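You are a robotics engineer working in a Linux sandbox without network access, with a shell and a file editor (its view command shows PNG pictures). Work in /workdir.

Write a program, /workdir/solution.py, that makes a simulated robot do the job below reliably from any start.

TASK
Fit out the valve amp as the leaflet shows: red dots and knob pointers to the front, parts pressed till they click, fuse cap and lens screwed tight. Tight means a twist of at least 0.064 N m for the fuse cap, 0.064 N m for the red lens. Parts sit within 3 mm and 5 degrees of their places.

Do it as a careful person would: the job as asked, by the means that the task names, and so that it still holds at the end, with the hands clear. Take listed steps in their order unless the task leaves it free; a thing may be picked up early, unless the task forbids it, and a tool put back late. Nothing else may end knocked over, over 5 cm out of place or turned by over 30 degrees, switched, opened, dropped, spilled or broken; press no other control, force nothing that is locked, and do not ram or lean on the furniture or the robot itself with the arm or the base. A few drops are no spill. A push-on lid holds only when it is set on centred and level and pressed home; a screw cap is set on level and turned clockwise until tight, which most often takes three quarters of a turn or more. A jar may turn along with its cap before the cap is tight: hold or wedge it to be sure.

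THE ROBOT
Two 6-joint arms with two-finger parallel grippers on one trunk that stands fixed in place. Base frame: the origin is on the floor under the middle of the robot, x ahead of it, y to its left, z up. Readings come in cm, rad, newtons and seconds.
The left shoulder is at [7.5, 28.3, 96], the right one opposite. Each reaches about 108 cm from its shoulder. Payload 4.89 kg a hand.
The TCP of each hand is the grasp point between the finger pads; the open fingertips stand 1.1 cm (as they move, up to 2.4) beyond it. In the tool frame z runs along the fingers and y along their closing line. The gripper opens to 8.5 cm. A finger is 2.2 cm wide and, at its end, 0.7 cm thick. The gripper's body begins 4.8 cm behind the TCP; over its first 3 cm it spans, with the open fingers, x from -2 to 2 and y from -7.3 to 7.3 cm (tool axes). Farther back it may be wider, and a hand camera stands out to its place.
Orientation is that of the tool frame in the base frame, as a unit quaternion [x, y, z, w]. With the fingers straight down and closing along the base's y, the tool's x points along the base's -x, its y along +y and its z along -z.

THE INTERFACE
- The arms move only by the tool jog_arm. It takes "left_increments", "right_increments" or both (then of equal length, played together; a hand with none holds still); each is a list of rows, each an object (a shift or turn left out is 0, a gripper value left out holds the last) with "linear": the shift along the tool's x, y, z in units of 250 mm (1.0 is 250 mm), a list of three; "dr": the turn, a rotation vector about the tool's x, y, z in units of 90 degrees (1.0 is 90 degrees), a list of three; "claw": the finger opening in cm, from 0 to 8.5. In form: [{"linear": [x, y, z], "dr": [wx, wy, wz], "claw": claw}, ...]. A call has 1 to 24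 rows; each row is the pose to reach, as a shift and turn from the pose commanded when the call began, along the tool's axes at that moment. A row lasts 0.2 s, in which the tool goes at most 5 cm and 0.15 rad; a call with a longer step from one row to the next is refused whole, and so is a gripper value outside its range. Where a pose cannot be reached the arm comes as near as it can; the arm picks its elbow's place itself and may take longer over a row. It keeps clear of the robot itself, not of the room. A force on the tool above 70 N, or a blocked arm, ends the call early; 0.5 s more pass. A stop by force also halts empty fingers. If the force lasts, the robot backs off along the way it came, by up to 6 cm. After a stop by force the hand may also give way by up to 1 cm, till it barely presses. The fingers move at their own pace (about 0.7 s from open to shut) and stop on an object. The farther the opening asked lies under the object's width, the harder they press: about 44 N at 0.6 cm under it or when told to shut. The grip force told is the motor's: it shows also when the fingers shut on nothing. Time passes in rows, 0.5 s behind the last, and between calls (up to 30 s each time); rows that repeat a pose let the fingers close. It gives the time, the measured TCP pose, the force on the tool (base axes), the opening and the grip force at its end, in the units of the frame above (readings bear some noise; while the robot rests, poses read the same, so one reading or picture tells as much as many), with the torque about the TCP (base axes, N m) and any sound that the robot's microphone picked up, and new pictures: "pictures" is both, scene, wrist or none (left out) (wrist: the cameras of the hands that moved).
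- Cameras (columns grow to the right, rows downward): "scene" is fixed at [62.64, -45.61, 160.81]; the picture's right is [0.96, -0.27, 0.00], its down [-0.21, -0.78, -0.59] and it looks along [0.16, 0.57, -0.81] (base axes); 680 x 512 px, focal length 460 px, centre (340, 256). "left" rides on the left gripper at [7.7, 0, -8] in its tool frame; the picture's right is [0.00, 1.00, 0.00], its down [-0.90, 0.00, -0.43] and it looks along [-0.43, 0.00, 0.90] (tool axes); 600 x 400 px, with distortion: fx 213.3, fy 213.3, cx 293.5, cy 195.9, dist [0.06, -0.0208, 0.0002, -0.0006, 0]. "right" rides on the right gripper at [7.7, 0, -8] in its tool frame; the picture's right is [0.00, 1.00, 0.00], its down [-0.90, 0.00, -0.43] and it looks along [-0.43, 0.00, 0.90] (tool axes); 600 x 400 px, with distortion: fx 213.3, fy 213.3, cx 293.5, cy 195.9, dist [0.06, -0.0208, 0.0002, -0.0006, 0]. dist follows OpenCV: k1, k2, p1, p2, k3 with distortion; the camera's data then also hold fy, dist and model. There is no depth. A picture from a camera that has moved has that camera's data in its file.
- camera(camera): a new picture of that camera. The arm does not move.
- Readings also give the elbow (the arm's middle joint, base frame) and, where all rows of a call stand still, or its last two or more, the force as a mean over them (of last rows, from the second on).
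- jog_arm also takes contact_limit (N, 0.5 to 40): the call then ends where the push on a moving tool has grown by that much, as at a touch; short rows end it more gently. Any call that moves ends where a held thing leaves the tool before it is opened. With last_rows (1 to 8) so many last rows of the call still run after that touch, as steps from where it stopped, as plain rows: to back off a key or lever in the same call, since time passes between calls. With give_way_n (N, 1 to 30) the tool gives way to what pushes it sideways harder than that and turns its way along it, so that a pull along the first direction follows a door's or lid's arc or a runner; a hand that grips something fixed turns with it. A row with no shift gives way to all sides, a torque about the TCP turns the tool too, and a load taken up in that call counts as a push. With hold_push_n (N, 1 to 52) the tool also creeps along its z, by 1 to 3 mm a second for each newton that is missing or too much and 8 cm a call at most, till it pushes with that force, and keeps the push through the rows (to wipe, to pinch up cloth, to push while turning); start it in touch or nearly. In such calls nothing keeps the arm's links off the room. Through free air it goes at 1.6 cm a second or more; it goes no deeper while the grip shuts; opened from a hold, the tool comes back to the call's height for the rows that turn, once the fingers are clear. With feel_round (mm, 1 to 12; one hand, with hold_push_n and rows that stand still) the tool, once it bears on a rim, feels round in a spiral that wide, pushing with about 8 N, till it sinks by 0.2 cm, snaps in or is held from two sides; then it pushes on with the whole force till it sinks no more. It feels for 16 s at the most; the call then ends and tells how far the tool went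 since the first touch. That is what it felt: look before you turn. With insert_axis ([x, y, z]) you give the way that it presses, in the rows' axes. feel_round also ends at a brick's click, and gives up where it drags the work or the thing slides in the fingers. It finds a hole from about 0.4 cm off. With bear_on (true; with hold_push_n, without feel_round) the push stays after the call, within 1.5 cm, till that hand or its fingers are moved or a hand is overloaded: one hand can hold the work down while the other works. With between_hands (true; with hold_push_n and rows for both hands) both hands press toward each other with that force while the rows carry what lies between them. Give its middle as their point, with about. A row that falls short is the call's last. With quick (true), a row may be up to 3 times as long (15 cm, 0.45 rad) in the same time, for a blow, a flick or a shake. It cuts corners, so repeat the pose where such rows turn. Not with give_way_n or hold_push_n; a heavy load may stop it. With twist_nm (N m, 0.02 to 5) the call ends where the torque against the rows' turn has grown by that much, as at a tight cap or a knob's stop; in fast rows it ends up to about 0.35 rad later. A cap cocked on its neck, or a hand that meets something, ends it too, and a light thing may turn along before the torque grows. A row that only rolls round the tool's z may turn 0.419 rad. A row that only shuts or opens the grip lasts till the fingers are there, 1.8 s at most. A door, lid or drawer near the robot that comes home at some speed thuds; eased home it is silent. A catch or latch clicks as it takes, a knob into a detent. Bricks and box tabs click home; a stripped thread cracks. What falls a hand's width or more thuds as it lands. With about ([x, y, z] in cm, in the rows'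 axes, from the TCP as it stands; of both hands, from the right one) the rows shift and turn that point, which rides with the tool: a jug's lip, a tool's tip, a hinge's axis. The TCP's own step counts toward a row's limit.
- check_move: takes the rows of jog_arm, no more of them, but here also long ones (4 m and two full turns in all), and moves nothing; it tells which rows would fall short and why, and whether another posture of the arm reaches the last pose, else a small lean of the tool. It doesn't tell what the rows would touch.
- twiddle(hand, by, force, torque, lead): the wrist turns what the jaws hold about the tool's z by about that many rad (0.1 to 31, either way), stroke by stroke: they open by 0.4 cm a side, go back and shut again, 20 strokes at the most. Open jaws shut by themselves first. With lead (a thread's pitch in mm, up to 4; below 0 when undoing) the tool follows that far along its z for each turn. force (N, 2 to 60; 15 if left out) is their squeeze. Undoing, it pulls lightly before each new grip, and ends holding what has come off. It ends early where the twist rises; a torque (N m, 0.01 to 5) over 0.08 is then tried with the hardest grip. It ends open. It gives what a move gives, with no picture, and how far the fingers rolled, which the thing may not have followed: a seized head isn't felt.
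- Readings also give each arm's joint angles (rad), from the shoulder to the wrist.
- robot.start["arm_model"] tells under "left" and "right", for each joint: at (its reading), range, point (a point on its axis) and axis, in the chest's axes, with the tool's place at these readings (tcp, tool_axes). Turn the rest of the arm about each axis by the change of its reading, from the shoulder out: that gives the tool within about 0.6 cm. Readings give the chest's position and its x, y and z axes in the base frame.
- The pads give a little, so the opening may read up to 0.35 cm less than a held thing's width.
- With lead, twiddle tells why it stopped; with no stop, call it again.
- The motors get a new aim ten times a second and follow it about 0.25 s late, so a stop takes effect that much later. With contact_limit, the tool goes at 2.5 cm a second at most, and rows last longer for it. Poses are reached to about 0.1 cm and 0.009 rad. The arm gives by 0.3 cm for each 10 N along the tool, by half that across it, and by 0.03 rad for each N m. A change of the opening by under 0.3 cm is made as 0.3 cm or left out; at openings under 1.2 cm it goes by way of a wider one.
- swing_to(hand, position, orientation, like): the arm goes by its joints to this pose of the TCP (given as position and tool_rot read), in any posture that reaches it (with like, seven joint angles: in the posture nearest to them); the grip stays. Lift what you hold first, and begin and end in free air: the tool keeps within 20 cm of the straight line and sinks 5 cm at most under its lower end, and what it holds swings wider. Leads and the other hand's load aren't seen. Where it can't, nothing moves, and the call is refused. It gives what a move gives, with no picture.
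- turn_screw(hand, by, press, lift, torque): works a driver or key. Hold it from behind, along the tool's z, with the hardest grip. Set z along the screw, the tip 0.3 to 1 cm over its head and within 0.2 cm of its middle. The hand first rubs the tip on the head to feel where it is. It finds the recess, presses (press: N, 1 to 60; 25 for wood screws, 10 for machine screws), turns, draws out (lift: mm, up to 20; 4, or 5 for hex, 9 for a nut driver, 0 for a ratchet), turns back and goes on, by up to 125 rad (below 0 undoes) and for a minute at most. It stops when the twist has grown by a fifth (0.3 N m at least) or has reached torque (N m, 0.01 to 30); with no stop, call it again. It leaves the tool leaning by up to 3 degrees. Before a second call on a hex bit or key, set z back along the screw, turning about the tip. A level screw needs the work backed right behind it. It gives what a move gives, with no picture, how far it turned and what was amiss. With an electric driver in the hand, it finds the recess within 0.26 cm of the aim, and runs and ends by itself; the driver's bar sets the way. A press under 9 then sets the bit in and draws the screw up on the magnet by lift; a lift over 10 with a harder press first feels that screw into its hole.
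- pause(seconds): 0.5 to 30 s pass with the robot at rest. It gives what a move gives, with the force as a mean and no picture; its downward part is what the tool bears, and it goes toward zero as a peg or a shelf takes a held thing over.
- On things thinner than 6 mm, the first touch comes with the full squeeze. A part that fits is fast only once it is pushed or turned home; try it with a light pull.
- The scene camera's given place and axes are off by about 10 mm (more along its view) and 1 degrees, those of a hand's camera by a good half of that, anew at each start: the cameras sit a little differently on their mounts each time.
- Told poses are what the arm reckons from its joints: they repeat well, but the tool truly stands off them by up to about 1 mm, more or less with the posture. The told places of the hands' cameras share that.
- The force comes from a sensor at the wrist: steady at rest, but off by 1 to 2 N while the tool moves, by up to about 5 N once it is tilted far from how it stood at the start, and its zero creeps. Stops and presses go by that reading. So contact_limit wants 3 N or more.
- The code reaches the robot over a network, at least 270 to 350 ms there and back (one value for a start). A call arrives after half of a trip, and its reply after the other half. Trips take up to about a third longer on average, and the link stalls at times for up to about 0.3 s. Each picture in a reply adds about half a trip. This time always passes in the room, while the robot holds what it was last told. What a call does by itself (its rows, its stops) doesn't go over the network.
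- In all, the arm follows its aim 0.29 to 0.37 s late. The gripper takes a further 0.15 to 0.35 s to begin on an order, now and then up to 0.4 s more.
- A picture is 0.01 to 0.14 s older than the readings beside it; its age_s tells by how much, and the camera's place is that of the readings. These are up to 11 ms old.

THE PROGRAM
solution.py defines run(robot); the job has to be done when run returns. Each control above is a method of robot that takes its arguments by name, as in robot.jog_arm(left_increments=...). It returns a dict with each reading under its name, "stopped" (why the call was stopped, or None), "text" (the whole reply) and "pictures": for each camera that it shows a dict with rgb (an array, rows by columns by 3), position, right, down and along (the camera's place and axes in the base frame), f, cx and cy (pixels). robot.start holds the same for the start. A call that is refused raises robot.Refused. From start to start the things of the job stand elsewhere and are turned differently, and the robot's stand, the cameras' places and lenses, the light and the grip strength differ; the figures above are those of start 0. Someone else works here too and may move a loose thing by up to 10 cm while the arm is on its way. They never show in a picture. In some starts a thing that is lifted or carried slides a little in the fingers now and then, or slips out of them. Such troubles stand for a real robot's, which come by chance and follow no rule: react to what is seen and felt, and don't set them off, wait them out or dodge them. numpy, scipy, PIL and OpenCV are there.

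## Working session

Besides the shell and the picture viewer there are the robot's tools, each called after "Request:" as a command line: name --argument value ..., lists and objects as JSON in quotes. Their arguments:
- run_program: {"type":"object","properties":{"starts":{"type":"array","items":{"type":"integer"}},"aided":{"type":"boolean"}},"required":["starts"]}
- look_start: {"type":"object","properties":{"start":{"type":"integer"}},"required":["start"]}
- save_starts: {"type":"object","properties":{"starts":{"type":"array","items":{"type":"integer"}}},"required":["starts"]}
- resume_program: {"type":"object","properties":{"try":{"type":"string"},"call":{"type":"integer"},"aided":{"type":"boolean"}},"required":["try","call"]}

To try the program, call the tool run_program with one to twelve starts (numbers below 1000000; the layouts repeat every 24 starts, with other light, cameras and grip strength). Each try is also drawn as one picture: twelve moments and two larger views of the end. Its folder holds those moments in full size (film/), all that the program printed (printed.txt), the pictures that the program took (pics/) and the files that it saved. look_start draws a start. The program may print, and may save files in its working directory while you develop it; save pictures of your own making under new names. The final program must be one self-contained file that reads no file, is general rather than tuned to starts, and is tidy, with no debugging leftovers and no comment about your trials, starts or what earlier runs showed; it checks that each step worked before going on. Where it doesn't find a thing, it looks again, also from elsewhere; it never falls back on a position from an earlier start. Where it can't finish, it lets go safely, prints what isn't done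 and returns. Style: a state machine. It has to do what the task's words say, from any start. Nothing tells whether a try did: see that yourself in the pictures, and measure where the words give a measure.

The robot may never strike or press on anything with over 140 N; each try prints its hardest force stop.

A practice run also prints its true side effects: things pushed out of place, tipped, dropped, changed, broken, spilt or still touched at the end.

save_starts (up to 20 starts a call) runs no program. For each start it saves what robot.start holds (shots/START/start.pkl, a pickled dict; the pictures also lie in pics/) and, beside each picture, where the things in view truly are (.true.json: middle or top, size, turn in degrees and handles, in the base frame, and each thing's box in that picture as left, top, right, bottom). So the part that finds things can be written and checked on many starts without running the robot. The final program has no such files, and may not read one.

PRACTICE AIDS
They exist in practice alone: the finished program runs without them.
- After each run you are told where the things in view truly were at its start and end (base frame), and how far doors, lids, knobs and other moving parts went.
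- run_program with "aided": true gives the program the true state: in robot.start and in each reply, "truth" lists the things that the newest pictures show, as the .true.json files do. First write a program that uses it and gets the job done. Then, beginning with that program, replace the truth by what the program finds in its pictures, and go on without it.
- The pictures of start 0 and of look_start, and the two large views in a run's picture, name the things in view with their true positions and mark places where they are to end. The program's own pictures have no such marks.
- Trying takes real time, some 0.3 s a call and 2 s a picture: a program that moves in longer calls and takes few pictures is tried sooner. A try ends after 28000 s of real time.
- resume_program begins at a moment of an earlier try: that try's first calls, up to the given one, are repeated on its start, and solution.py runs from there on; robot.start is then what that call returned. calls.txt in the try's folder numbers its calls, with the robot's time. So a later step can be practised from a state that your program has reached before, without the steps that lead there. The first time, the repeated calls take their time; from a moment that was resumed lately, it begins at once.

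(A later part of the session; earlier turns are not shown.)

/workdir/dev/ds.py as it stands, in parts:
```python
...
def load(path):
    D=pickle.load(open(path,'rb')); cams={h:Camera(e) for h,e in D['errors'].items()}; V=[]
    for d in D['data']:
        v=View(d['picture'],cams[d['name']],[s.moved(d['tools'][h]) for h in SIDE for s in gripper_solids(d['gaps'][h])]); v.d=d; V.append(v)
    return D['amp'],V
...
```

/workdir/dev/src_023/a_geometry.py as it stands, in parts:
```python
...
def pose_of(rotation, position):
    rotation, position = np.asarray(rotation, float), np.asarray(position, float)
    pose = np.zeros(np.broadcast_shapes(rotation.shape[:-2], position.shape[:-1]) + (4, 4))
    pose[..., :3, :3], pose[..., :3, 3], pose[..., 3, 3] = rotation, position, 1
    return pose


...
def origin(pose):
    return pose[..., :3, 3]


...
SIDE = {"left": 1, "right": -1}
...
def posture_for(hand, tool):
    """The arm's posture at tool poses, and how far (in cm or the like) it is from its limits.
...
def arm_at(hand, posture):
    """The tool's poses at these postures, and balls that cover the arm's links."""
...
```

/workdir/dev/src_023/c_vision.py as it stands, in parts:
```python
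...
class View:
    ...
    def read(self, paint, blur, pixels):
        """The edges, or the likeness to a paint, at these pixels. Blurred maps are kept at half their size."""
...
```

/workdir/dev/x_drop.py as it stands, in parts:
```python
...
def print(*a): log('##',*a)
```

```bash
cd /workdir && sed -n 300,570p src/g_fitter.py
```

```text
            rig.grip(hand, opening)
        rig.slide(hand, tool @ shift(z=-BACK_OFF))
        raise Setback(f"missed the {part.kind.name}" if short < 0.35 else f"touched something at the {part.kind.name}")

    def lift(self):
        rig, hand, part = self.rig, self.hand, self.part
        rise = self.bench.rise(part, part)
        self.bench.loose.remove(part)
        rig.held[hand] = replace(part, pose=inverse(self.plan.grasp))
        self.as_gripped = rig.held[hand].pose, rig.view(hand)
        rig.slide(hand, shift(z=rise) @ rig.tool(hand), 0.8)
        if rig.pinches(hand) and not self.holds_firmly():
            return self.put_back
        self.check_hold()
        return self.carry

    def put_back(self):
        """The lifted part hangs by the fingertips: set it down where it came from."""
        print(f"the {self.part.kind.name} is about to slip out")
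        self.plan.target = self.part
        self.rig.lower(self.hand, self.height_over_target())
        return self.set_down

    def holds_firmly(self):
        return abs(self.rig.readings[self.hand + "_finger_gap"] - self.plan.width) < 0.3 + 0.04 * self.plan.width

    def check_hold(self):
        if not self.holds_firmly():
            raise Setback(f"the {self.held.kind.name} has slipped")

    def above_target(self):
        """The tool's pose that holds the part over its target."""
        target = self.plan.target
        return shift(z=self.bench.rise(target)) @ target.pose @ inverse(self.rig.held[self.hand].pose)

    def carry(self):
        self.rig.travel(self.hand, self.above_target())
        self.check_hold()
        return self.line_up

    def line_up(self):
        """See how the part sits in the fingers and where the amp is, and correct for both."""
        rig, hand, target = self.rig, self.hand, self.plan.target
        view = rig.still_view(hand)
        self.follow_slip(view)
        if target.spot is None and target.kind.mark:
            self.follow_mark(view)
        dots, pixels = match_dots(view, self.bench.amp, self.bench.solids() + [self.held.solid], 1.2)
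        if len(dots) >= 3:
            amp = adjust(self.bench.amp, [(view, dots, pixels)])
            if length(place(amp, dots) - place(self.bench.amp, dots)).mean() > 0.15:
                target.pose, self.bench.amp = amp @ inverse(self.bench.amp) @ target.pose, amp
        tool = target.pose @ inverse(rig.held[hand].pose)
        strain = self.planner.strain(hand, self.plan.width + 0.5, tool[None], self.bench.rise(target),
                                     self.bench.obstacles(), -0.1)
        if np.isinf(strain[0]):
            raise Setback(f"the {target.kind.name} does not sit right in the fingers")
        rig.slide(hand, self.above_target())
        rig.settle(hand, self.above_target())
        return self.enter

    def follow_slip(self, view):
        held = self.rig.held[self.hand]
        pose = None if held.kind in FEATURELESS else find_slip(held.kind, *self.as_gripped, view)
        if pose is not None:
            print(f"the {held.kind.name} has slid in the fingers")
            held.pose = pose

    def follow_mark(self, view):
        """Measure where the held part's mark points."""
        held = self.held
        degrees, clarity = find_mark(held.kind, shift(*centre_line(view, held)) @ held.pose, [Evidence(view, [])])
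        if clarity < CLEAR_MARK or abs(degrees) > 20:
            raise Setback(f"the mark on the {held.kind.name} does not show at its place")
        in_hand = self.rig.held[self.hand]
        since_gripped = degrees + heading(axis_of(inverse(self.as_gripped[0]) @ in_hand.pose, "x"))
        in_hand.pose = in_hand.pose @ turn("z", degrees - np.clip(0.6 * since_gripped, -held.kind.haze, held.kind.haze))

    def height_over_target(self):
        return self.held.pose[2, 3] - self.plan.target.pose[2, 3]

    def felt_at(self, height):
        """The part is felt to be this high over its target: it has slid in the fingers by the difference."""
        pose = shift(z=height - self.height_over_target()) @ self.held.pose
        self.rig.held[self.hand].pose = inverse(self.rig.tool(self.hand)) @ pose

    def enter(self):
        """Lower the part onto its target, feeling for the way in where it catches."""
        rig, hand, target = self.rig, self.hand, self.plan.target
        kind, to_seat = target.kind, target.spot is None
        flat = not to_seat and target.stance != IN_HOLE
        near_enough = kind.lead_in if to_seat else 1.0 if flat else 0.55
        rig.clicked, free = False, rig.force(hand)
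        if not rig.lower(hand, self.height_over_target() + 1.8)["stopped"]:
            raise Setback(f"the {kind.name} meets nothing at its place")
        self.check_hold()
        if to_seat and self.height_over_target() > 0.3:
            rig.press(hand, 11, self.height_over_target())
        if self.height_over_target() < -0.25:
            self.felt_at(0)
        elif self.height_over_target() > near_enough and not rig.clicked and not flat:
            if kind is not SHIELD and self.height_over_target() < 2.2 and rig.is_hemmed_in(hand):
                self.felt_at(near_enough / 2)
            elif rig.feel_round(hand, 2 if to_seat and kind is CAPACITOR else 4):
                rig.lower(hand, self.height_over_target() + 0.5)
            rig.give_way(hand, free)
        if self.height_over_target() > near_enough and not rig.clicked:
            raise Setback(f"the {kind.name} catches on something")
        if self.height_over_target() < -1:
            raise Setback(f"the {kind.name} goes past its place")
        if not to_seat:
            return self.set_down
        return self.start_thread if kind in SCREWED else self.release if kind is FUSE else self.press_home

    def square_up(self):
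        """Turn the part, where it stands in its seat, till its mark is straight to the front."""
        rig, hand = self.rig, self.hand
        for _ in range(3 if self.held.kind.mark and not rig.clicked else 0):
            self.follow_mark(rig.still_view(hand))
            askew = wrap(heading(axis_of(self.plan.target.pose, "x")) - heading(axis_of(self.held.pose, "x")))
            if abs(askew) < 1:
                break
            axis = shift(*origin(self.held.pose))
            rig.slide(hand, axis @ turn("z", askew) @ inverse(axis) @ rig.tool(hand))

    def set_down(self):
        self.part = replace(self.plan.target, merit=PLAIN, misses=0)
        self.let_go()
        self.bench.loose.append(self.part)
        return self.choose

    def let_go(self):
        rig, hand = self.rig, self.hand
        rig.grip(hand, self.planner.opening(self.plan.width, rig.tool(hand)))
        rig.held[hand] = None
        rig.slide(hand, rig.tool(hand) @ shift(z=-BACK_OFF), 0.8)

    def press_home(self):
        """Press the part till it clicks."""
        self.square_up()
        height = self.height_over_target()
        self.rig.press(self.hand, 55, height + 0.4)
        if self.rig.clicked:
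            return self.release
        self.felt_at(height)
        with suppress(Setback):
            self.square_up()
        return self.press_on_top

    def press_on_top(self):
        """The fingers slide on the part before it clicks: press on its top with their tips."""
        rig, hand, seat = self.rig, self.hand, self.seat
        held, holding = rig.held[hand], rig.tool(hand)
        opening = self.planner.opening(self.plan.width, holding)
        self.let_go()
        tips = pose_of(holding[:3, :3], origin(seat.pose) + (seat.kind.height + 2) * UP) @ shift(z=0.2 - fingertip(0))
        back = rig.tool(hand)
        rig.slide(hand, shift(z=max(tips[2, 3] - back[2, 3], 0) + 1) @ back)
        rig.slide(hand, tips)
        rig.grip(hand, 0)
        if rig.lower(hand, 3)["stopped"]:
            rig.press(hand, 58, 1)
        rig.slide(hand, tips)
        if rig.clicked:
            return self.count_fitted
        rig.grip(hand, opening)
        rig.slide(hand, back)
        rig.slide(hand, holding, 0.5, contact_limit=7)
        rig.grip(hand, max(self.plan.width - 0.8, 0))
        rig.held[hand] = replace(held, pose=inverse(rig.tool(hand)) @ seat.pose)
        raise Setback(f"the {seat.kind.name} does not click home")

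    def start_thread(self):
        """Find out how far the hand can roll about the part, among its neighbours."""
        centre = self.rig.tool(self.hand)
        self.strokes = Strokes(centre, *self.planner.free_rolls(self.hand, centre, self.plan.width + 0.9))
        if self.strokes.last - self.strokes.first < 15:
            raise Setback(f"no room to turn the {self.held.kind.name}")
        return self.screw

    def screw(self):
        """Turn the part clockwise by a stroke, and take a new grip."""
        rig, hand, strokes = self.rig, self.hand, self.strokes
        start = strokes.roll(rig.tool(hand))
        stopped = rig.slide(hand, strokes.at(strokes.last), twist_nm=0.06)["stopped"]
        strokes.follow(start, rig.tool(hand), rig.force(hand))
        self.regrip(strokes.first)
        if strokes.turned > 6 * 360:
            raise Setback(f"the {self.held.kind.name} does not get tight")
        return self.tighten if stopped else self.screw

    def regrip(self, roll):
        rig, hand = self.rig, self.hand
        rig.grip(hand, self.plan.width + 0.9)
        rig.slide(hand, self.strokes.at(roll))
        rig.grip(hand, self.plan.width - 0.8)
        self.check_hold()

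    def tighten(self):
        """Turn on, little by little, till the part has borne well over the twist that makes it tight."""
        rig, hand, strokes = self.rig, self.hand, self.strokes
        rig.grip(hand, self.plan.width + 0.9)
        zero = np.mean([rig.twist(hand) for _ in range(4)])
        rig.grip(hand, self.plan.width - 0.8)
        for _ in range(10):
            rig.jog(hand, rig.tool(hand) @ turn("z", [0.5, 1, 1.5]))
            strokes.turned += 1.5
            strokes.surplus += max(rig.twist(hand) - zero - TIGHT, 0)
            if strokes.surplus > 4 * TIGHT:
                return self.release if strokes.turned > 240 else self.unscrew
        return self.screw

    def unscrew(self):
        """The part got tight too early, so it sits cocked: turn it back off its thread."""
        strokes = self.strokes
        for _ in range(int((strokes.turned + 120) / (strokes.last - strokes.first)) + 1):
            self.regrip(strokes.last)
            self.rig.slide(self.hand, strokes.at(strokes.first))
        raise Setback(f"the {self.held.kind.name} sat cocked on its thread")

    def release(self):
        self.let_go()
        return self.count_fitted

    def count_fitted(self):
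        kind, seat = self.jobs.pop(0)
        print(f"{kind.name} fitted")
        self.bench.fitted.append(Part(kind, inverse(self.bench.amp) @ self.bench.seat(kind, seat).pose))
        self.setbacks = self.moves = self.planner.boldness = 0
        return self.choose

    # ------------------------------------------------------------ states: setbacks and the end

    def recover(self):
        """After a setback: put aside what is held, or look for what was dropped, and start the part anew."""
        rig, hand = self.rig, self.hand
        if self.bench.amp is None or any(self.bench.amp is wrong for wrong in self.wrong_amps):
            return self.find_amp
        if not (hand and rig.held[hand]):
            return self.survey if self.bench.unseen else self.choose
        held = self.held
        rig.slide(hand, shift(z=self.bench.rise(held)) @ rig.tool(hand), 0.8)
        if not rig.pinches(hand):
            rig.held[hand] = None
            return self.lose(held)
        self.follow_slip(rig.still_view(hand))
        rather = UPRIGHT if self.plan.target.spot is None and self.holds_firmly() else LYING
        width = self.plan.width if self.holds_firmly() else rig.gap(hand)
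        plan = self.planner.put_aside(hand, rig.held[hand], width, rather=rather)
        if np.isinf(plan.cost):
            raise Setback(f"no place to put down the {held.kind.name}")
        self.plan = plan
        return self.carry

    def give_up(self):
        print("not done:", ", ".join(kind.name for kind, _ in self.jobs))
        self.jobs = []
        if self.hand and self.rig.held[self.hand]:
            with suppress(Setback):
                self.rig.lower(self.hand, self.held.middle[2] - PLATE_HEIGHT - TABLE)
                self.let_go()
        return self.finish

    def finish(self):
        for hand in sorted(SIDE, key=lambda hand: hand != self.hand) if self.bench.amp is not None else ():
            with suppress(Setback):
                self.rig.park(hand)


def run(robot):
    Fitter(robot).run()
```

```bash
cd /workdir && cat dev/ds.py && cat dev/hooks.py && cat dev/x_drop.py && ls runs | tail; ls shots; cat > /tmp/t.py <<'E'
import pickle, numpy as np
exec(open('dev/ds.py').read())
s=pickle.load(open('shots/31/start.pkl','rb'))
for k in s:
    if k not in('pictures','arm_model','text'): print(k,s[k])
for h in SIDE:
    t=pose_of(Rotation.from_quat(s[h+"_tool_rot"]).as_matrix(),s[h+"_position"])
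    p,sl=posture_for(h,t); print(h,p,sl); print(arm_at(h,p)[0]-t)
E
OMP_NUM_THREADS=1 python /tmp/t.py
```

```text
import glob,pickle,sys,time,re
for f in sorted(glob.glob('/workdir/src/[a-g]*.py')): exec(compile(open(f).read(),f,'exec'))
def load(path):
    D=pickle.load(open(path,'rb')); cams={h:Camera(e) for h,e in D['errors'].items()}; V=[]
    for d in D['data']:
        v=View(d['picture'],cams[d['name']],[s.moved(d['tools'][h]) for h in SIDE for s in gripper_solids(d['gaps'][h])]); v.d=d; V.append(v)
    return D['amp'],V
def sheet(ims,cols,out='v/a.png'):
    H=max(i.shape[0] for i in ims);W=max(i.shape[1] for i in ims)
    ims=[np.pad(i,((0,H-i.shape[0]),(0,W-i.shape[1]),(0,0))) for i in ims]
    while len(ims)%cols: ims.append(np.zeros_like(ims[0]))
    cv2.imwrite(out,np.vstack([np.hstack(ims[i:i+cols]) for i in range(0,len(ims),cols)])[:,:,::-1])
SETS=[f'/workdir/runs/012_start{s}/survey.pkl' for s in (25,7,8,10,12,13,14,40,41,18,20,22)]
def oldview(n,R='runs/005_start0/'):
    d=pickle.load(open(R+n+'.pkl','rb')); c=pickle.load(open('dev/cal0.pkl','rb'))[0]['L' if d['hand']=='left' else 'R']
    v=View(d,Camera(c)); v.d=d; return v
def rect(v,T,w,z0,z1,res=.025,r=0):
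    a=axis_of(T,'z'); F=aimed(origin(T),a,v.eye-origin(T))
    U,Z=np.meshgrid(np.arange(-w,w,res),np.arange(z1,z0,-res))
    X=np.sqrt(np.maximum(r*r-U*U,0))
    return sample(v.rgb,v.project(place(F,vectors(X,U,Z).reshape(-1,3)).reshape(U.shape+(3,))),cv2.INTER_CUBIC)
def ticks(im,w,z0,z1,res=.025):
    im=np.ascontiguousarray((255*(im/255.)**.7).astype(np.uint8))
    for z in np.arange(np.ceil(z0),z1,.5):
        r=int(round((z1-z)/res)); im[r:r+1,:6]=(255,255,0); im[r:r+1,::10]=(255,255,0)
        if z%1==0: cv2.putText(im,str(int(z)),(7,r+4),0,.35,(255,255,0))
    for a in np.arange(-2,2.1,.5):
        c=int(round((a+w)/res)); 
        if 0<=c<im.shape[1]: im[::10,c]=(0,255,255)
    return im
KINDS={'black power valve':POWER_VALVE,'brown rectifier valve':RECTIFIER,'can capacitor':CAPACITOR,'small valve':SMALL_VALVE,'valve shield':SHIELD,'cream knob':KNOB,'mains fuse':FUSE,'fuse cap':FUSE_CAP,'red lens':LENS}
def statics(amp): return [s.moved(amp) for s in AMP_SOLIDS+TRAY_SOLIDS]
def loadg(f):
    amp,V=load(f)
    for h in SIDE:
        W=[v for v in V[:19] if v.d['name']==h]; W[0].camera.grey=tray_grey(W,amp,statics(amp))
    return amp,V
def truths(V):
    T={}
    for v in V:
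        for t in v.d['truth'] or []: T.setdefault((t['name'],tuple(t['centre'])),t)
    return list(T.values())
def draw(im,v,kind,pose,col=(0,255,0),M=None):
    p,s,f,pa=kind.samples(pose[None],v.eye); e=(pa=='edge')&f[0]
    a=v.project(p[0,e]-.3*s[0,e]); b=v.project(p[0,e]+.3*s[0,e])
    if M is not None: a=a@M[:,:2].T+M[:,2]; b=b@M[:,:2].T+M[:,2]
    for x,y in zip(a,b): cv2.line(im,tuple((x*8).astype(int)),tuple((y*8).astype(int)),col,1,cv2.LINE_AA,3)
def zoom(v,p,r,n=190,parts=(),text=''):
    c=v.project(np.array([p],float))[0]; k=213*r/length(p-v.eye); z=n/2/k
    M=np.array([[-z,0,n/2+z*c[0]],[0,-z,n/2+z*c[1]]]); im=cv2.warpAffine(v.rgb,M,(n,n),flags=cv2.INTER_CUBIC)
    for q in parts: draw(im,v,q.kind,q.pose,M=M)
    cv2.putText(im,text,(2,12),0,.42,(255,255,0)); return im
KINDS['cage']=KINDS['valve guard']=CAGE
def scene(f):
    amp,V=loadg(f); l,o=pickle.load(open('/workdir/dev/gt.pkl','rb'))[f]; b=Bench(); b.amp=amp; b.leaflet=Solid(*l)
    b.loose=[Part(KINDS[n],P,spot_of(KINDS[n],inverse(amp)@P,t),m) for n,P,m,t,c in o if m>.25]
    for p,x in zip(b.loose,[x for x in o if x[2]>.25]): p.true=x[4]
    return b,V

def spot_of(kind,P,t):
    c=place(P,[kind.height/2*UP])[0]; st=LYING if t>20 else IN_HOLE if any(length(c[:2]-h[:2])<.6 for h in np.reshape(kind.holes,(-1,3))) else UPRIGHT
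    s=np.array([c[0],c[1],heading(axis_of(P,'z' if t>20 else 'x')),st,0,0]); Q=resting(kind,[s])[0]
    s[4]=c[2]-place(Q,[kind.height/2*UP])[0,2]; s[5]=angle(axis_of(P,'z'),UP)-angle(axis_of(Q,'z'),UP); return s
KN={k.name:k for k in ORDER}; TN={v:k for k,v in KINDS.items()}
def loadrun(d):
    D=pickle.load(open(f'/workdir/runs/{d}/shots.pkl','rb')); cams={h:Camera(e,D['greys'][h]) for h,e in D['errors'].items()}; V=[]
    for x in D['data']:
        p=dict(x['picture']); p['rgb']=cv2.imdecode(p['rgb'],1)
        v=View(p,cams[x['name']],[s.moved(x['tools'][h]) for h in SIDE for s in gripper_solids(x['gaps'][h])],x['tools'].get(x['name'])); v.d=x; V.append(v)
    S=[v for v in V if v.d['name']!='scene'][:16]
    for h in SIDE:
        W=[v for v in S if v.d['name']==h]
        if W: cams[h].grey=tray_grey(W,D['amp'],statics(D['amp']))
    return D,V
def heldof(v):
    n,P=v.d['held']; return Part(KN[n],v.d['tools'][v.d['name']]@P)
def tnear(v,p):
    T=[t for t in v.d['truth'] or [] if t['name']==TN[p.kind]]
    return min(T,key=lambda t:length(p.middle-t['centre'])) if T else None


# ======== dev hooks
import resource,pickle,time,traceback,builtins
LOG=open('log.txt','w'); CUR={}; SHOTS=[]; np.set_printoptions(precision=2,suppress=True,linewidth=200)
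def log(*a): builtins.print('%4.0f'%CUR['f'].rig.readings['time'] if CUR else '',*a,file=LOG,flush=True)
def print(*a):
    log('##',*a)
    CUR['np']=CUR.get('np',0)+('fitted' not in str(a))
    if 'fitted' not in str(a) and CUR['np']<7: builtins.print('%.0f'%CUR['f'].rig.readings['time'],str(a[0])[:90])
NAMES={'power valve':'black power valve','rectifier':'brown rectifier valve','capacitor':'can capacitor','small valve':'small valve','shield':'valve shield','knob':'cream knob','fuse':'mains fuse','fuse cap':'fuse cap','lens':'red lens','cage':'valve guard'}
def terr(p):
    T=[t for t in CUR.get('truth') or [] if t['name']==NAMES[p.kind.name]]
    if not T: return ''
    t=min(T,key=lambda t:length(p.middle-t['centre'])); s='ERR%s tilt%s'%(p.middle-t['centre'],t['tilt'])
    return s+(' yaw%.1f'%wrap(heading(axis_of(p.pose,'x'))-t['yaw']+90) if p.kind.mark and t['tilt']<20 else '')
def desc(p): return '%s %s m%.2f %s'%(p.kind.name,p.spot.round(1) if p.spot is not None else 'seat',p.merit,terr(p))
def patch(cls,name,after):
    f=getattr(cls,name)
    def g(self,*a,**k):
        r=f(self,*a,**k); after(self,r,*a,**k); return r
    g.__name__=name; setattr(cls,name,g)
def _call(rig,r,control,**k):
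    if r.get('truth'): CUR['truth']=r['truth']
    h=k.get('camera') or ('left' if 'left_increments' in k else 'right')
    if control=='camera':
        pic=dict(r['pictures'][h]); pic['rgb']=cv2.imencode('.jpg',pic['rgb'],[1,93])[1]; f=CUR['f']
        SHOTS.append(dict(name=h,picture=pic,truth=r.get('truth'),tools={x:rig.tool(x) for x in SIDE},gaps={x:rig.gap(x) for x in SIDE},time=rig.readings['time'],state=CUR.get('state'),amp=f.bench.amp,
            held=rig.held.get(h) and (rig.held[h].kind.name,rig.held[h].pose),part=f.part and (f.part.kind.name,f.part.pose,f.part.spot),
            loose=[(p.kind.name,p.pose,p.spot) for p in f.bench.loose],fitted=[(p.kind.name,p.pose) for p in f.bench.fitted]))
    elif r['stopped'] or r.get('heard') not in (None,'snap') or 'hold_push_n' in k:
        f=CUR['f']; o={x:y for x,y in k.items() if 'incr' not in x and x!='insert_axis'}
        log('   call',*o.values(),'F',rig.force(h),'M%.3f'%r[h+'_moment'][2],'gap',r[h+'_finger_gap'],'over%.2f'%f.height_over_target() if rig.held[h] else '',r.get('heard') or '',str(r['stopped']).split(': ')[-1][:28],*[l[-22:] for l in r['text'].split('\n') if 'first touch' in l])
patch(Rig,'call',_call)
patch(Fitter,'examine',lambda f,r,h,p:log('  exam',h[0],len(r),desc(p)))
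patch(Fitter,'read_mark',lambda f,r,h,p,v:log('  mark',len(v),terr(p)))
_fm=find_mark
def find_mark(*a):
    r=_fm(*a); CUR['mark']=r; return r
patch(Fitter,'follow_mark',lambda f,r,v:log('  held mark',np.array(CUR.get('mark',0)),terr(f.held)))
patch(Fitter,'follow_slip',lambda f,r,v:(f.plan.target.spot is None and f.held.kind.mark) or log('  held',terr(f.held)))
patch(Fitter,'felt_at',lambda f,r,h:log('  FELT',h,terr(f.held)))
patch(Rig,'twist',lambda g,r,h:CUR.setdefault('tw',[]).append('%.3f'%r))
patch(Fitter,'tighten',lambda f,r:log('  tighten',*CUR.pop('tw'),r.__name__,'turned%.0f'%f.strokes.turned,terr(f.held)))
patch(Fitter,'start_thread',lambda f,r:log('  rolls',f.strokes.first,f.strokes.last))
patch(Strokes,'follow',lambda s,r,a,T,F:log('   stroke %.0f'%s.turned,F,(origin(T)-origin(s.centre)).round(2)))
patch(Fitter,'take_stock',lambda f,r:log('  stock',*['%s%.0f'%(p.kind.name[:3],100*p.merit) for p in f.bench.loose],*[desc(p) for p in f.bench.loose if p.stance not in (IN_HOLE,UPRIGHT)][:0]))
patch(Fitter,'survey',lambda f,r:log('  amp',origin(f.bench.amp),heading(axis_of(f.bench.amp,'x')).round(2),f.planner.hands,bool(f.bench.leaflet)))
def _plan(f,r):
    if r==f.pick: P=f.plan; log('  plan %.1f'%P.cost,P.hand,'tilt%.0f lean%.0f'%(angle(axis_of(P.grasp,'z'),-UP),angle(axis_of(f.part.pose@P.grasp,'z'),-UP)),'tip%.1f'%place(P.grasp,[(0,0,fingertip(P.width))])[0,2],'w',P.width,'->',P.target.spot)
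patch(Fitter,'inspect',_plan)
patch(Rig,'nudge',lambda g,r,h,w:CUR.setdefault('n',[]).append('%.0f@%.2f'%(g.force(h)[2] if abs(w[2])>.09 else length(g.force(h)[:2]),CUR['f'].height_over_target() if g.held[h] else g.tool(h)[2,3])))
patch(Rig,'press',lambda g,r,h,*a:log('   press',*CUR.pop('n',[]),'click' if g.clicked else ''))
patch(Rig,'is_hemmed_in',lambda g,r,h,*a:log('   hemmed',*CUR.pop('n',[]),r))
for n in 'find_amp survey look_around take_stock choose inspect pick lift carry line_up enter set_down press_home press_on_top screw release recover'.split():
    def mk(n,f):
        def g(self): CUR['state']=n; return f(self)
        g.__name__=n; return g
    setattr(Fitter,n,mk(n,getattr(Fitter,n)))
def run(robot):
    f=CUR['f']=Fitter(robot); globals().get('setup',lambda f:0)(f)
    try: f.run()
    except Exception: builtins.print(traceback.format_exc()[-700:]); log(traceback.format_exc())
    builtins.print('END notes',CUR.get('np',0),'fitted',len(f.bench.fitted),'t',f.rig.readings['time'],'cpu%.0f'%time.process_time(),'MB',resource.getrusage(0).ru_maxrss//1024)
    pickle.dump(dict(data=SHOTS,amp=f.bench.amp,errors={h:c.error for h,c in f.rig.cameras.items()},greys={h:c.grey for h,c in f.rig.cameras.items()},leaflet=f.bench.leaflet and (f.bench.leaflet.pose,f.bench.leaflet.half)),open('shots.pkl','wb'))
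CHANCE={'cage':0,'fuse':.3,'fuse cap':.25,'lens':.25,'power valve':.15,'rectifier':.15,'knob':.15,'small valve':.17,'capacitor':.1,'shield':.1}
def setup(f): CUR['rng']=np.random.default_rng(int(abs(f.start_views[0].told).sum()*1000))
_carry=Fitter.carry
def carry(self):
    rig,h,rng=self.rig,self.hand,CUR['rng']; k=self.held.kind
    if CUR.get('dropped')==len(self.jobs) or rng.uniform()>=CHANCE[k.name]: return _carry(self)
    CUR['dropped']=len(self.jobs); rig.park(OTHER[h]); rig.parked.discard(h)
    path=rig.route(h,self.above_target()); rig.follow(h,path[:int(rng.uniform(4,41))],2.6)
    p=self.held; log('DROP',k.name,place(inverse(self.bench.amp),[p.middle])[0],'tilt%.0f'%angle(axis_of(p.pose,'z'),UP)); builtins.print('DROP',k.name,end='; ')
    rig.grip(h,self.plan.width+.5); rig.grip(h,max(self.plan.width-.8,0))
    raise Setback('dropped')
Fitter.carry=carry
_give_up=Fitter.give_up
def give_up(self):
    CUR['skips']=CUR.get('skips',0)+1; kind=self.jobs[0][0]; log('SKIP',kind.name); builtins.print('SKIP',kind.name)
    if CUR['skips']>2 or self.rig.held[self.hand]: return _give_up(self)
    b=self.bench; self.jobs.pop(0); p=self.part if self.part in b.loose and not b.missing(kind) else None
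    if p: b.loose.remove(p)
    b.fitted.append(Part(kind,inverse(b.amp)@p.pose if p else shift(z=-60))); b.unseen=None
    self.setbacks=self.moves=self.searches=self.planner.boldness=0
    return self.choose
Fitter.give_up=give_up
def print(*a): log('##',*a)
025_start24
025_start25
025_start27
025_start28
025_start31
025_start34
025_start39
025_start40
025_start41
025_start43
0
1
10
11
12
13
14
15
16
17
18
19
2
20
21
22
23
24
25
26
29
3
30
31
34
37
38
4
40
41
42
43
44
45
49
5
55
6
62
64
66
7
8
9
stopped None
time 0.0
left_position [25.75, 54.85, 110.48]
left_tool_rot [-0.001, 1.0, 0.0, 0.0]
left_wrist_force [0.0, 0.0, 0.0]
left_moment [0.0, 0.0, 0.0]
left_finger_gap 8.52
left_grip_force 0.2
left_joint angles [-1.18, -0.752, 0.0, 2.128, 1.375, 1.571, -1.18]
left_elbow [-4.4, 14.89, 127.0]
right_position [65.29, -28.21, 106.81]
right_tool_rot [0.0, 1.0, 0.0, 0.0]
right_wrist_force [0.0, 0.0, 0.0]
right_moment [0.0, 0.0, 0.0]
right_finger_gap 8.52
right_grip_force 0.0
right_joint angles [0.005, 0.253, 0.0, 1.475, 1.73, 1.571, 0.007]
right_elbow [16.62, -41.19, 137.1]
chest position [-0.01, 0.02, 95.99]
chest axes [[1.0, 0.0, 0.0], [0.0, 1.0, 0.0], [0.0, 0.0, 1.0]]
left [ 1.18174886  9.38104744 38.68       -0.          1.57079633 -1.17974886] -12.618952556685691
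[[-2.22044605e-16 -1.30104261e-18  5.66564951e-17  3.55271368e-15]
 [-1.30104261e-18  2.22044605e-16 -2.32258695e-17  7.10542736e-15]
 [-5.66099301e-17 -2.33391360e-17  0.00000000e+00  0.00000000e+00]
 [ 0.00000000e+00  0.00000000e+00  0.00000000e+00  0.00000000e+00]]
right [ 6.57286095e-03  4.93793584e+01  3.50100000e+01 -0.00000000e+00
  1.57079633e+00 -6.57286095e-03] 19.5
[[ 0.00000000e+00  2.46435715e-35 -4.02468758e-19  0.00000000e+00]
 [ 0.00000000e+00  0.00000000e+00  6.12310173e-17  0.00000000e+00]
 [ 4.02468758e-19  6.12310173e-17  0.00000000e+00 -1.42108547e-14]
 [ 0.00000000e+00  0.00000000e+00  0.00000000e+00  0.00000000e+00]]
```

Request:
save_starts --starts '[27,28,32,33,35,36,39,46,47,48,50,51,52,53,54,56,57,58,59,79]'

```text
shots/27: start.pkl, pics/000_scene.true.json, pics/000_right.true.json, pics/000_left.true.json
shots/28: start.pkl, pics/000_scene.true.json, pics/000_right.true.json, pics/000_left.true.json
shots/32: start.pkl, pics/000_scene.true.json, pics/000_right.true.json, pics/000_left.true.json
shots/33: start.pkl, pics/000_scene.true.json, pics/000_right.true.json, pics/000_left.true.json
shots/35: start.pkl, pics/000_scene.true.json, pics/000_right.true.json, pics/000_left.true.json
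shots/36: start.pkl, pics/000_scene.true.json, pics/000_right.true.json, pics/000_left.true.json
shots/39: start.pkl, pics/000_scene.true.json, pics/000_right.true.json, pics/000_left.true.json
shots/46: start.pkl, pics/000_scene.true.json, pics/000_right.true.json, pics/000_left.true.json
shots/47: start.pkl, pics/000_scene.true.json, pics/000_right.true.json, pics/000_left.true.json
shots/48: start.pkl, pics/000_scene.true.json, pics/000_right.true.json, pics/000_left.true.json
shots/50: start.pkl, pics/000_scene.true.json, pics/000_right.true.json, pics/000_left.true.json
shots/51: start.pkl, pics/000_scene.true.json, pics/000_right.true.json, pics/000_left.true.json
shots/52: start.pkl, pics/000_scene.true.json, pics/000_right.true.json, pics/000_left.true.json
shots/53: start.pkl, pics/000_scene.true.json, pics/000_right.true.json, pics/000_left.true.json
shots/54: start.pkl, pics/000_scene.true.json, pics/000_right.true.json, pics/000_left.true.json
shots/56: start.pkl, pics/000_scene.true.json, pics/000_right.true.json, pics/000_left.true.json
shots/57: start.pkl, pics/000_scene.true.json, pics/000_right.true.json, pics/000_left.true.json
shots/58: start.pkl, pics/000_scene.true.json, pics/000_right.true.json, pics/000_left.true.json
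shots/59: start.pkl, pics/000_scene.true.json, pics/000_right.true.json, pics/000_left.true.json
shots/79: start.pkl, pics/000_scene.true.json, pics/000_right.true.json, pics/000_left.true.json
```

```bash
cd /workdir && cat > /tmp/t.py <<'E'
import pickle, numpy as np, os
exec(open('dev/ds.py').read())
np.set_printoptions(precision=1,suppress=True,linewidth=200)
for n in sorted(map(int,os.listdir('shots')),key=lambda n:(n%24,n)):
    s=pickle.load(open(f'shots/{n}/start.pkl','rb')); o=[]
    for h in SIDE:
        t=pose_of(Rotation.from_quat(s[h+"_tool_rot"]).as_matrix(),s[h+"_position"])
        p,sl=posture_for(h,t); o+=[origin(t),'%.1f %.0f sl%.0f'%(p[0],p[1],sl)]
    print(n%24,n,*o)
E
OMP_NUM_THREADS=1 python /tmp/t.py
```

```text
0 0 [ 49.1  33.3 107.4] 0.1 32 sl10 [ 53.3 -17.2 103.8] 0.2 42 sl19
0 24 [ 57.1  30.3 102.1] 0.0 41 sl19 [ 56.5 -19.5 109.2] 0.2 44 sl20
0 48 [ 63.7  42.9 111.6] 0.2 46 sl20 [ 58.  -17.  108.3] 0.2 46 sl20
1 1 [ 60.5  43.8 108.5] 0.3 43 sl20 [ 63.6 -13.6 101.7] 0.2 53 sl20
1 25 [ 49.3  26.7 111.1] -0.0 34 sl12 [ 54.4 -13.3 106.1] 0.3 45 sl19
1 49 [ 60.2  33.4 104.2] 0.1 43 sl20 [ 59.8 -16.6 103.8] 0.2 48 sl20
2 2 [ 55.4  30.2 111.6] 0.0 39 sl17 [ 59.7 -12.9 106.1] 0.3 50 sl20
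2 26 [ 63.9  29.2 104.8] 0.0 48 sl19 [ 62.5 -14.9 105.6] 0.2 51 sl20
2 50 [ 55.3  35.9 111.1] 0.2 38 sl16 [ 61.1 -19.4 110.3] 0.2 48 sl19
3 3 [ 34.6  17.6 107.1] -0.3 25 sl3 [ 65.3 -28.2 106.8] 0.0 49 sl20
3 27 [ 44.   17.7 104.2] -0.3 33 sl11 [ 65.3 -28.1 104.2] 0.0 49 sl20
3 51 [ 40.7  24.3 112.3] -0.1 27 sl5 [ 65.3 -28.2 106.8] 0.0 49 sl20
4 4 [ 62.3  41.5 101.4] 0.2 45 sl20 [ 60.7 -23.3 110. ] 0.1 46 sl20
4 28 [ 68.7  36.8 103. ] 0.1 52 sl20 [ 54.1 -14.7 105.4] 0.3 44 sl20
4 52 [ 63.3  41.7 109.3] 0.2 46 sl19 [ 53.5 -16.7 105.6] 0.2 42 sl19
5 5 [ 54.9  40.9 106.6] 0.3 37 sl15 [ 47.2  -4.9 112. ] 0.5 44 sl20
5 29 [ 63.7  41.6 107.2] 0.2 46 sl19 [ 55.5  -7.6 106.4] 0.4 49 sl19
5 53 [ 49.4  45.2 101.9] 0.4 31 sl9 [ 55.1 -10.3 108.9] 0.3 47 sl19
6 6 [ 63.4  45.2 104.4] 0.3 46 sl19 [ 58.8 -11.6 106.1] 0.3 49 sl20
6 30 [ 58.5  27.1 112.3] -0.0 43 sl19 [ 64.2 -16.9 106.8] 0.2 52 sl19
6 54 [ 66.4  41.2 108.5] 0.2 49 sl20 [ 54.8 -11.6 110.5] 0.3 46 sl20
7 7 [ 41.1  23.6 108.7] -0.1 27 sl5 [ 65.2 -28.1 106.8] 0.0 49 sl19
7 31 [ 25.8  54.9 110.5] 1.2 9 sl-13 [ 65.3 -28.2 106.8] 0.0 49 sl20
7 55 [ 43.6  18.6 107.5] -0.2 32 sl10 [ 65.3 -28.2 106.8] 0.0 49 sl19
7 79 [41.1 23.7 99.3] -0.1 27 sl5 [ 65.3 -28.1 106.8] 0.0 49 sl20
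8 8 [ 51.8  29.6 110.6] 0.0 35 sl13 [ 53.3 -17.3 104.9] 0.2 42 sl19
8 32 [ 54.2  30.  111.6] 0.0 38 sl16 [ 59.9 -12.9 107.1] 0.3 50 sl20
8 56 [ 50.6  36.2 108.1] 0.2 33 sl11 [ 55.5  -7.8 104.4] 0.4 49 sl20
9 9 [ 60.6  38.2 101.5] 0.2 43 sl19 [ 62.6 -20.  106.6] 0.1 49 sl20
9 33 [ 53.5  34.8 109.9] 0.1 36 sl14 [ 55.6  -6.8 108.1] 0.4 49 sl19
9 57 [ 58.6  34.5 104.7] 0.1 41 sl19 [ 55.6  -6.7 108.1] 0.4 49 sl19
10 10 [ 56.5  33.3 103. ] 0.1 40 sl18 [ 53.6 -16.4 108.3] 0.2 42 sl20
10 34 [ 53.9  38.4 102.1] 0.2 36 sl14 [ 52.6 -19.3 110.8] 0.2 40 sl18
10 58 [ 54.2  38.8 111. ] 0.2 36 sl14 [ 54.6 -12.6 102.9] 0.3 45 sl20
11 11 [ 47.7  38.8 110.6] 0.2 30 sl8 [ 55.9  -3.5 108. ] 0.4 52 sl19
11 35 [ 48.9  39.8 108.8] 0.3 31 sl9 [ 55.2 -10.  103.1] 0.3 47 sl20
11 59 [ 55.   41.9 106.3] 0.3 37 sl15 [ 56.   -2.6 102.4] 0.5 52 sl20
12 12 [ 50.7  24.1 106.5] -0.1 36 sl14 [ 68.2 -22.4 102.5] 0.1 54 sl19
12 36 [ 58.   30.5 111.2] 0.0 42 sl20 [ 54.5 -13.2 102.8] 0.3 45 sl20
13 13 [ 48.8  27.5 110.1] -0.0 33 sl11 [ 63.9 -18.3 102.2] 0.2 51 sl20
13 37 [ 59.4  28.9 111.9] 0.0 43 sl19 [ 54.5 -12.9 111.8] 0.3 45 sl19
14 14 [ 60.8  35.3 108.7] 0.1 43 sl19 [ 65.9 -20.3 104.3] 0.1 52 sl19
14 38 [ 54.6  31.5 103. ] 0.1 38 sl16 [ 54.9 -11.2 109.9] 0.3 46 sl19
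14 62 [ 66.5  36.8 110.1] 0.1 49 sl19 [ 53.9 -15.2 106.8] 0.3 43 sl19
15 15 [ 51.6  31.7 103.1] 0.1 35 sl13 [ 60.  -20.7 108.7] 0.1 46 sl20
15 39 [ 59.6  30.6 102. ] 0.0 43 sl20 [ 41.2 -57.2 111.9] -0.8 26 sl4
16 16 [ 55.8  -5.1 104.1] -0.6 57 sl16 [ 19.9 -95.5 104. ] -1.6 44 sl20
16 40 [ 56.   -1.9 103.1] -0.5 55 sl18 [ 19.9 -95.4 103.2] -1.6 44 sl20
16 64 [ 38.2  -6.9 109.1] -0.8 47 sl20 [ 19.9 -95.4 106.7] -1.6 44 sl19
17 17 [ 57.9  30.  102.1] 0.0 41 sl19 [ 41.7 -56.4 114. ] -0.7 26 sl4
17 41 [ 53.1  34.8 110.2] 0.1 36 sl14 [ 53.2 -17.5 107.7] 0.2 41 sl19
18 18 [ 63.6  30.1 104.6] 0.0 47 sl20 [ 54.9 -11.5 107.5] 0.3 46 sl20
18 42 [ 53.8  35.7 108.2] 0.1 36 sl14 [ 52.7 -19.2 107.5] 0.2 40 sl18
18 66 [ 55.8  36.7 103.3] 0.2 38 sl16 [ 53.9 -15.3 110.6] 0.3 43 sl19
19 19 [ 47.3  36.4 106.6] 0.2 29 sl7 [ 55.5  -8.2 107.2] 0.4 48 sl20
19 43 [ 55.5  34.9 104.4] 0.1 38 sl16 [ 55.  -10.9 107.6] 0.3 46 sl19
20 20 [ 65.4  39.9 101.3] 0.2 48 sl20 [ 59.1 -22.4 110.7] 0.1 45 sl20
20 44 [ 54.4  23.9 107.3] -0.1 40 sl18 [ 52.7 -18.9 108.6] 0.2 40 sl18
21 21 [ 45.6  38.7 109.7] 0.3 27 sl5 [ 64.7 -17.9 104.1] 0.2 52 sl19
21 45 [ 57.9  43.2 105. ] 0.3 40 sl18 [ 60.9 -14.7 102.8] 0.2 50 sl20
22 22 [ 66.5  32.2 107.9] 0.1 50 sl20 [ 58.6 -19.  102.9] 0.2 46 sl20
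22 46 [ 64.5  43.5 105. ] 0.3 47 sl20 [ 54.6 -12.8 101.6] 0.3 45 sl20
23 23 [ 60.7  37.3 105.2] 0.2 43 sl20 [ 55.4  -8.1 110.5] 0.4 48 sl19
23 47 [ 63.1  44.5 108.6] 0.3 46 sl19 [ 55.2  -9.7 108.3] 0.4 47 sl19
```

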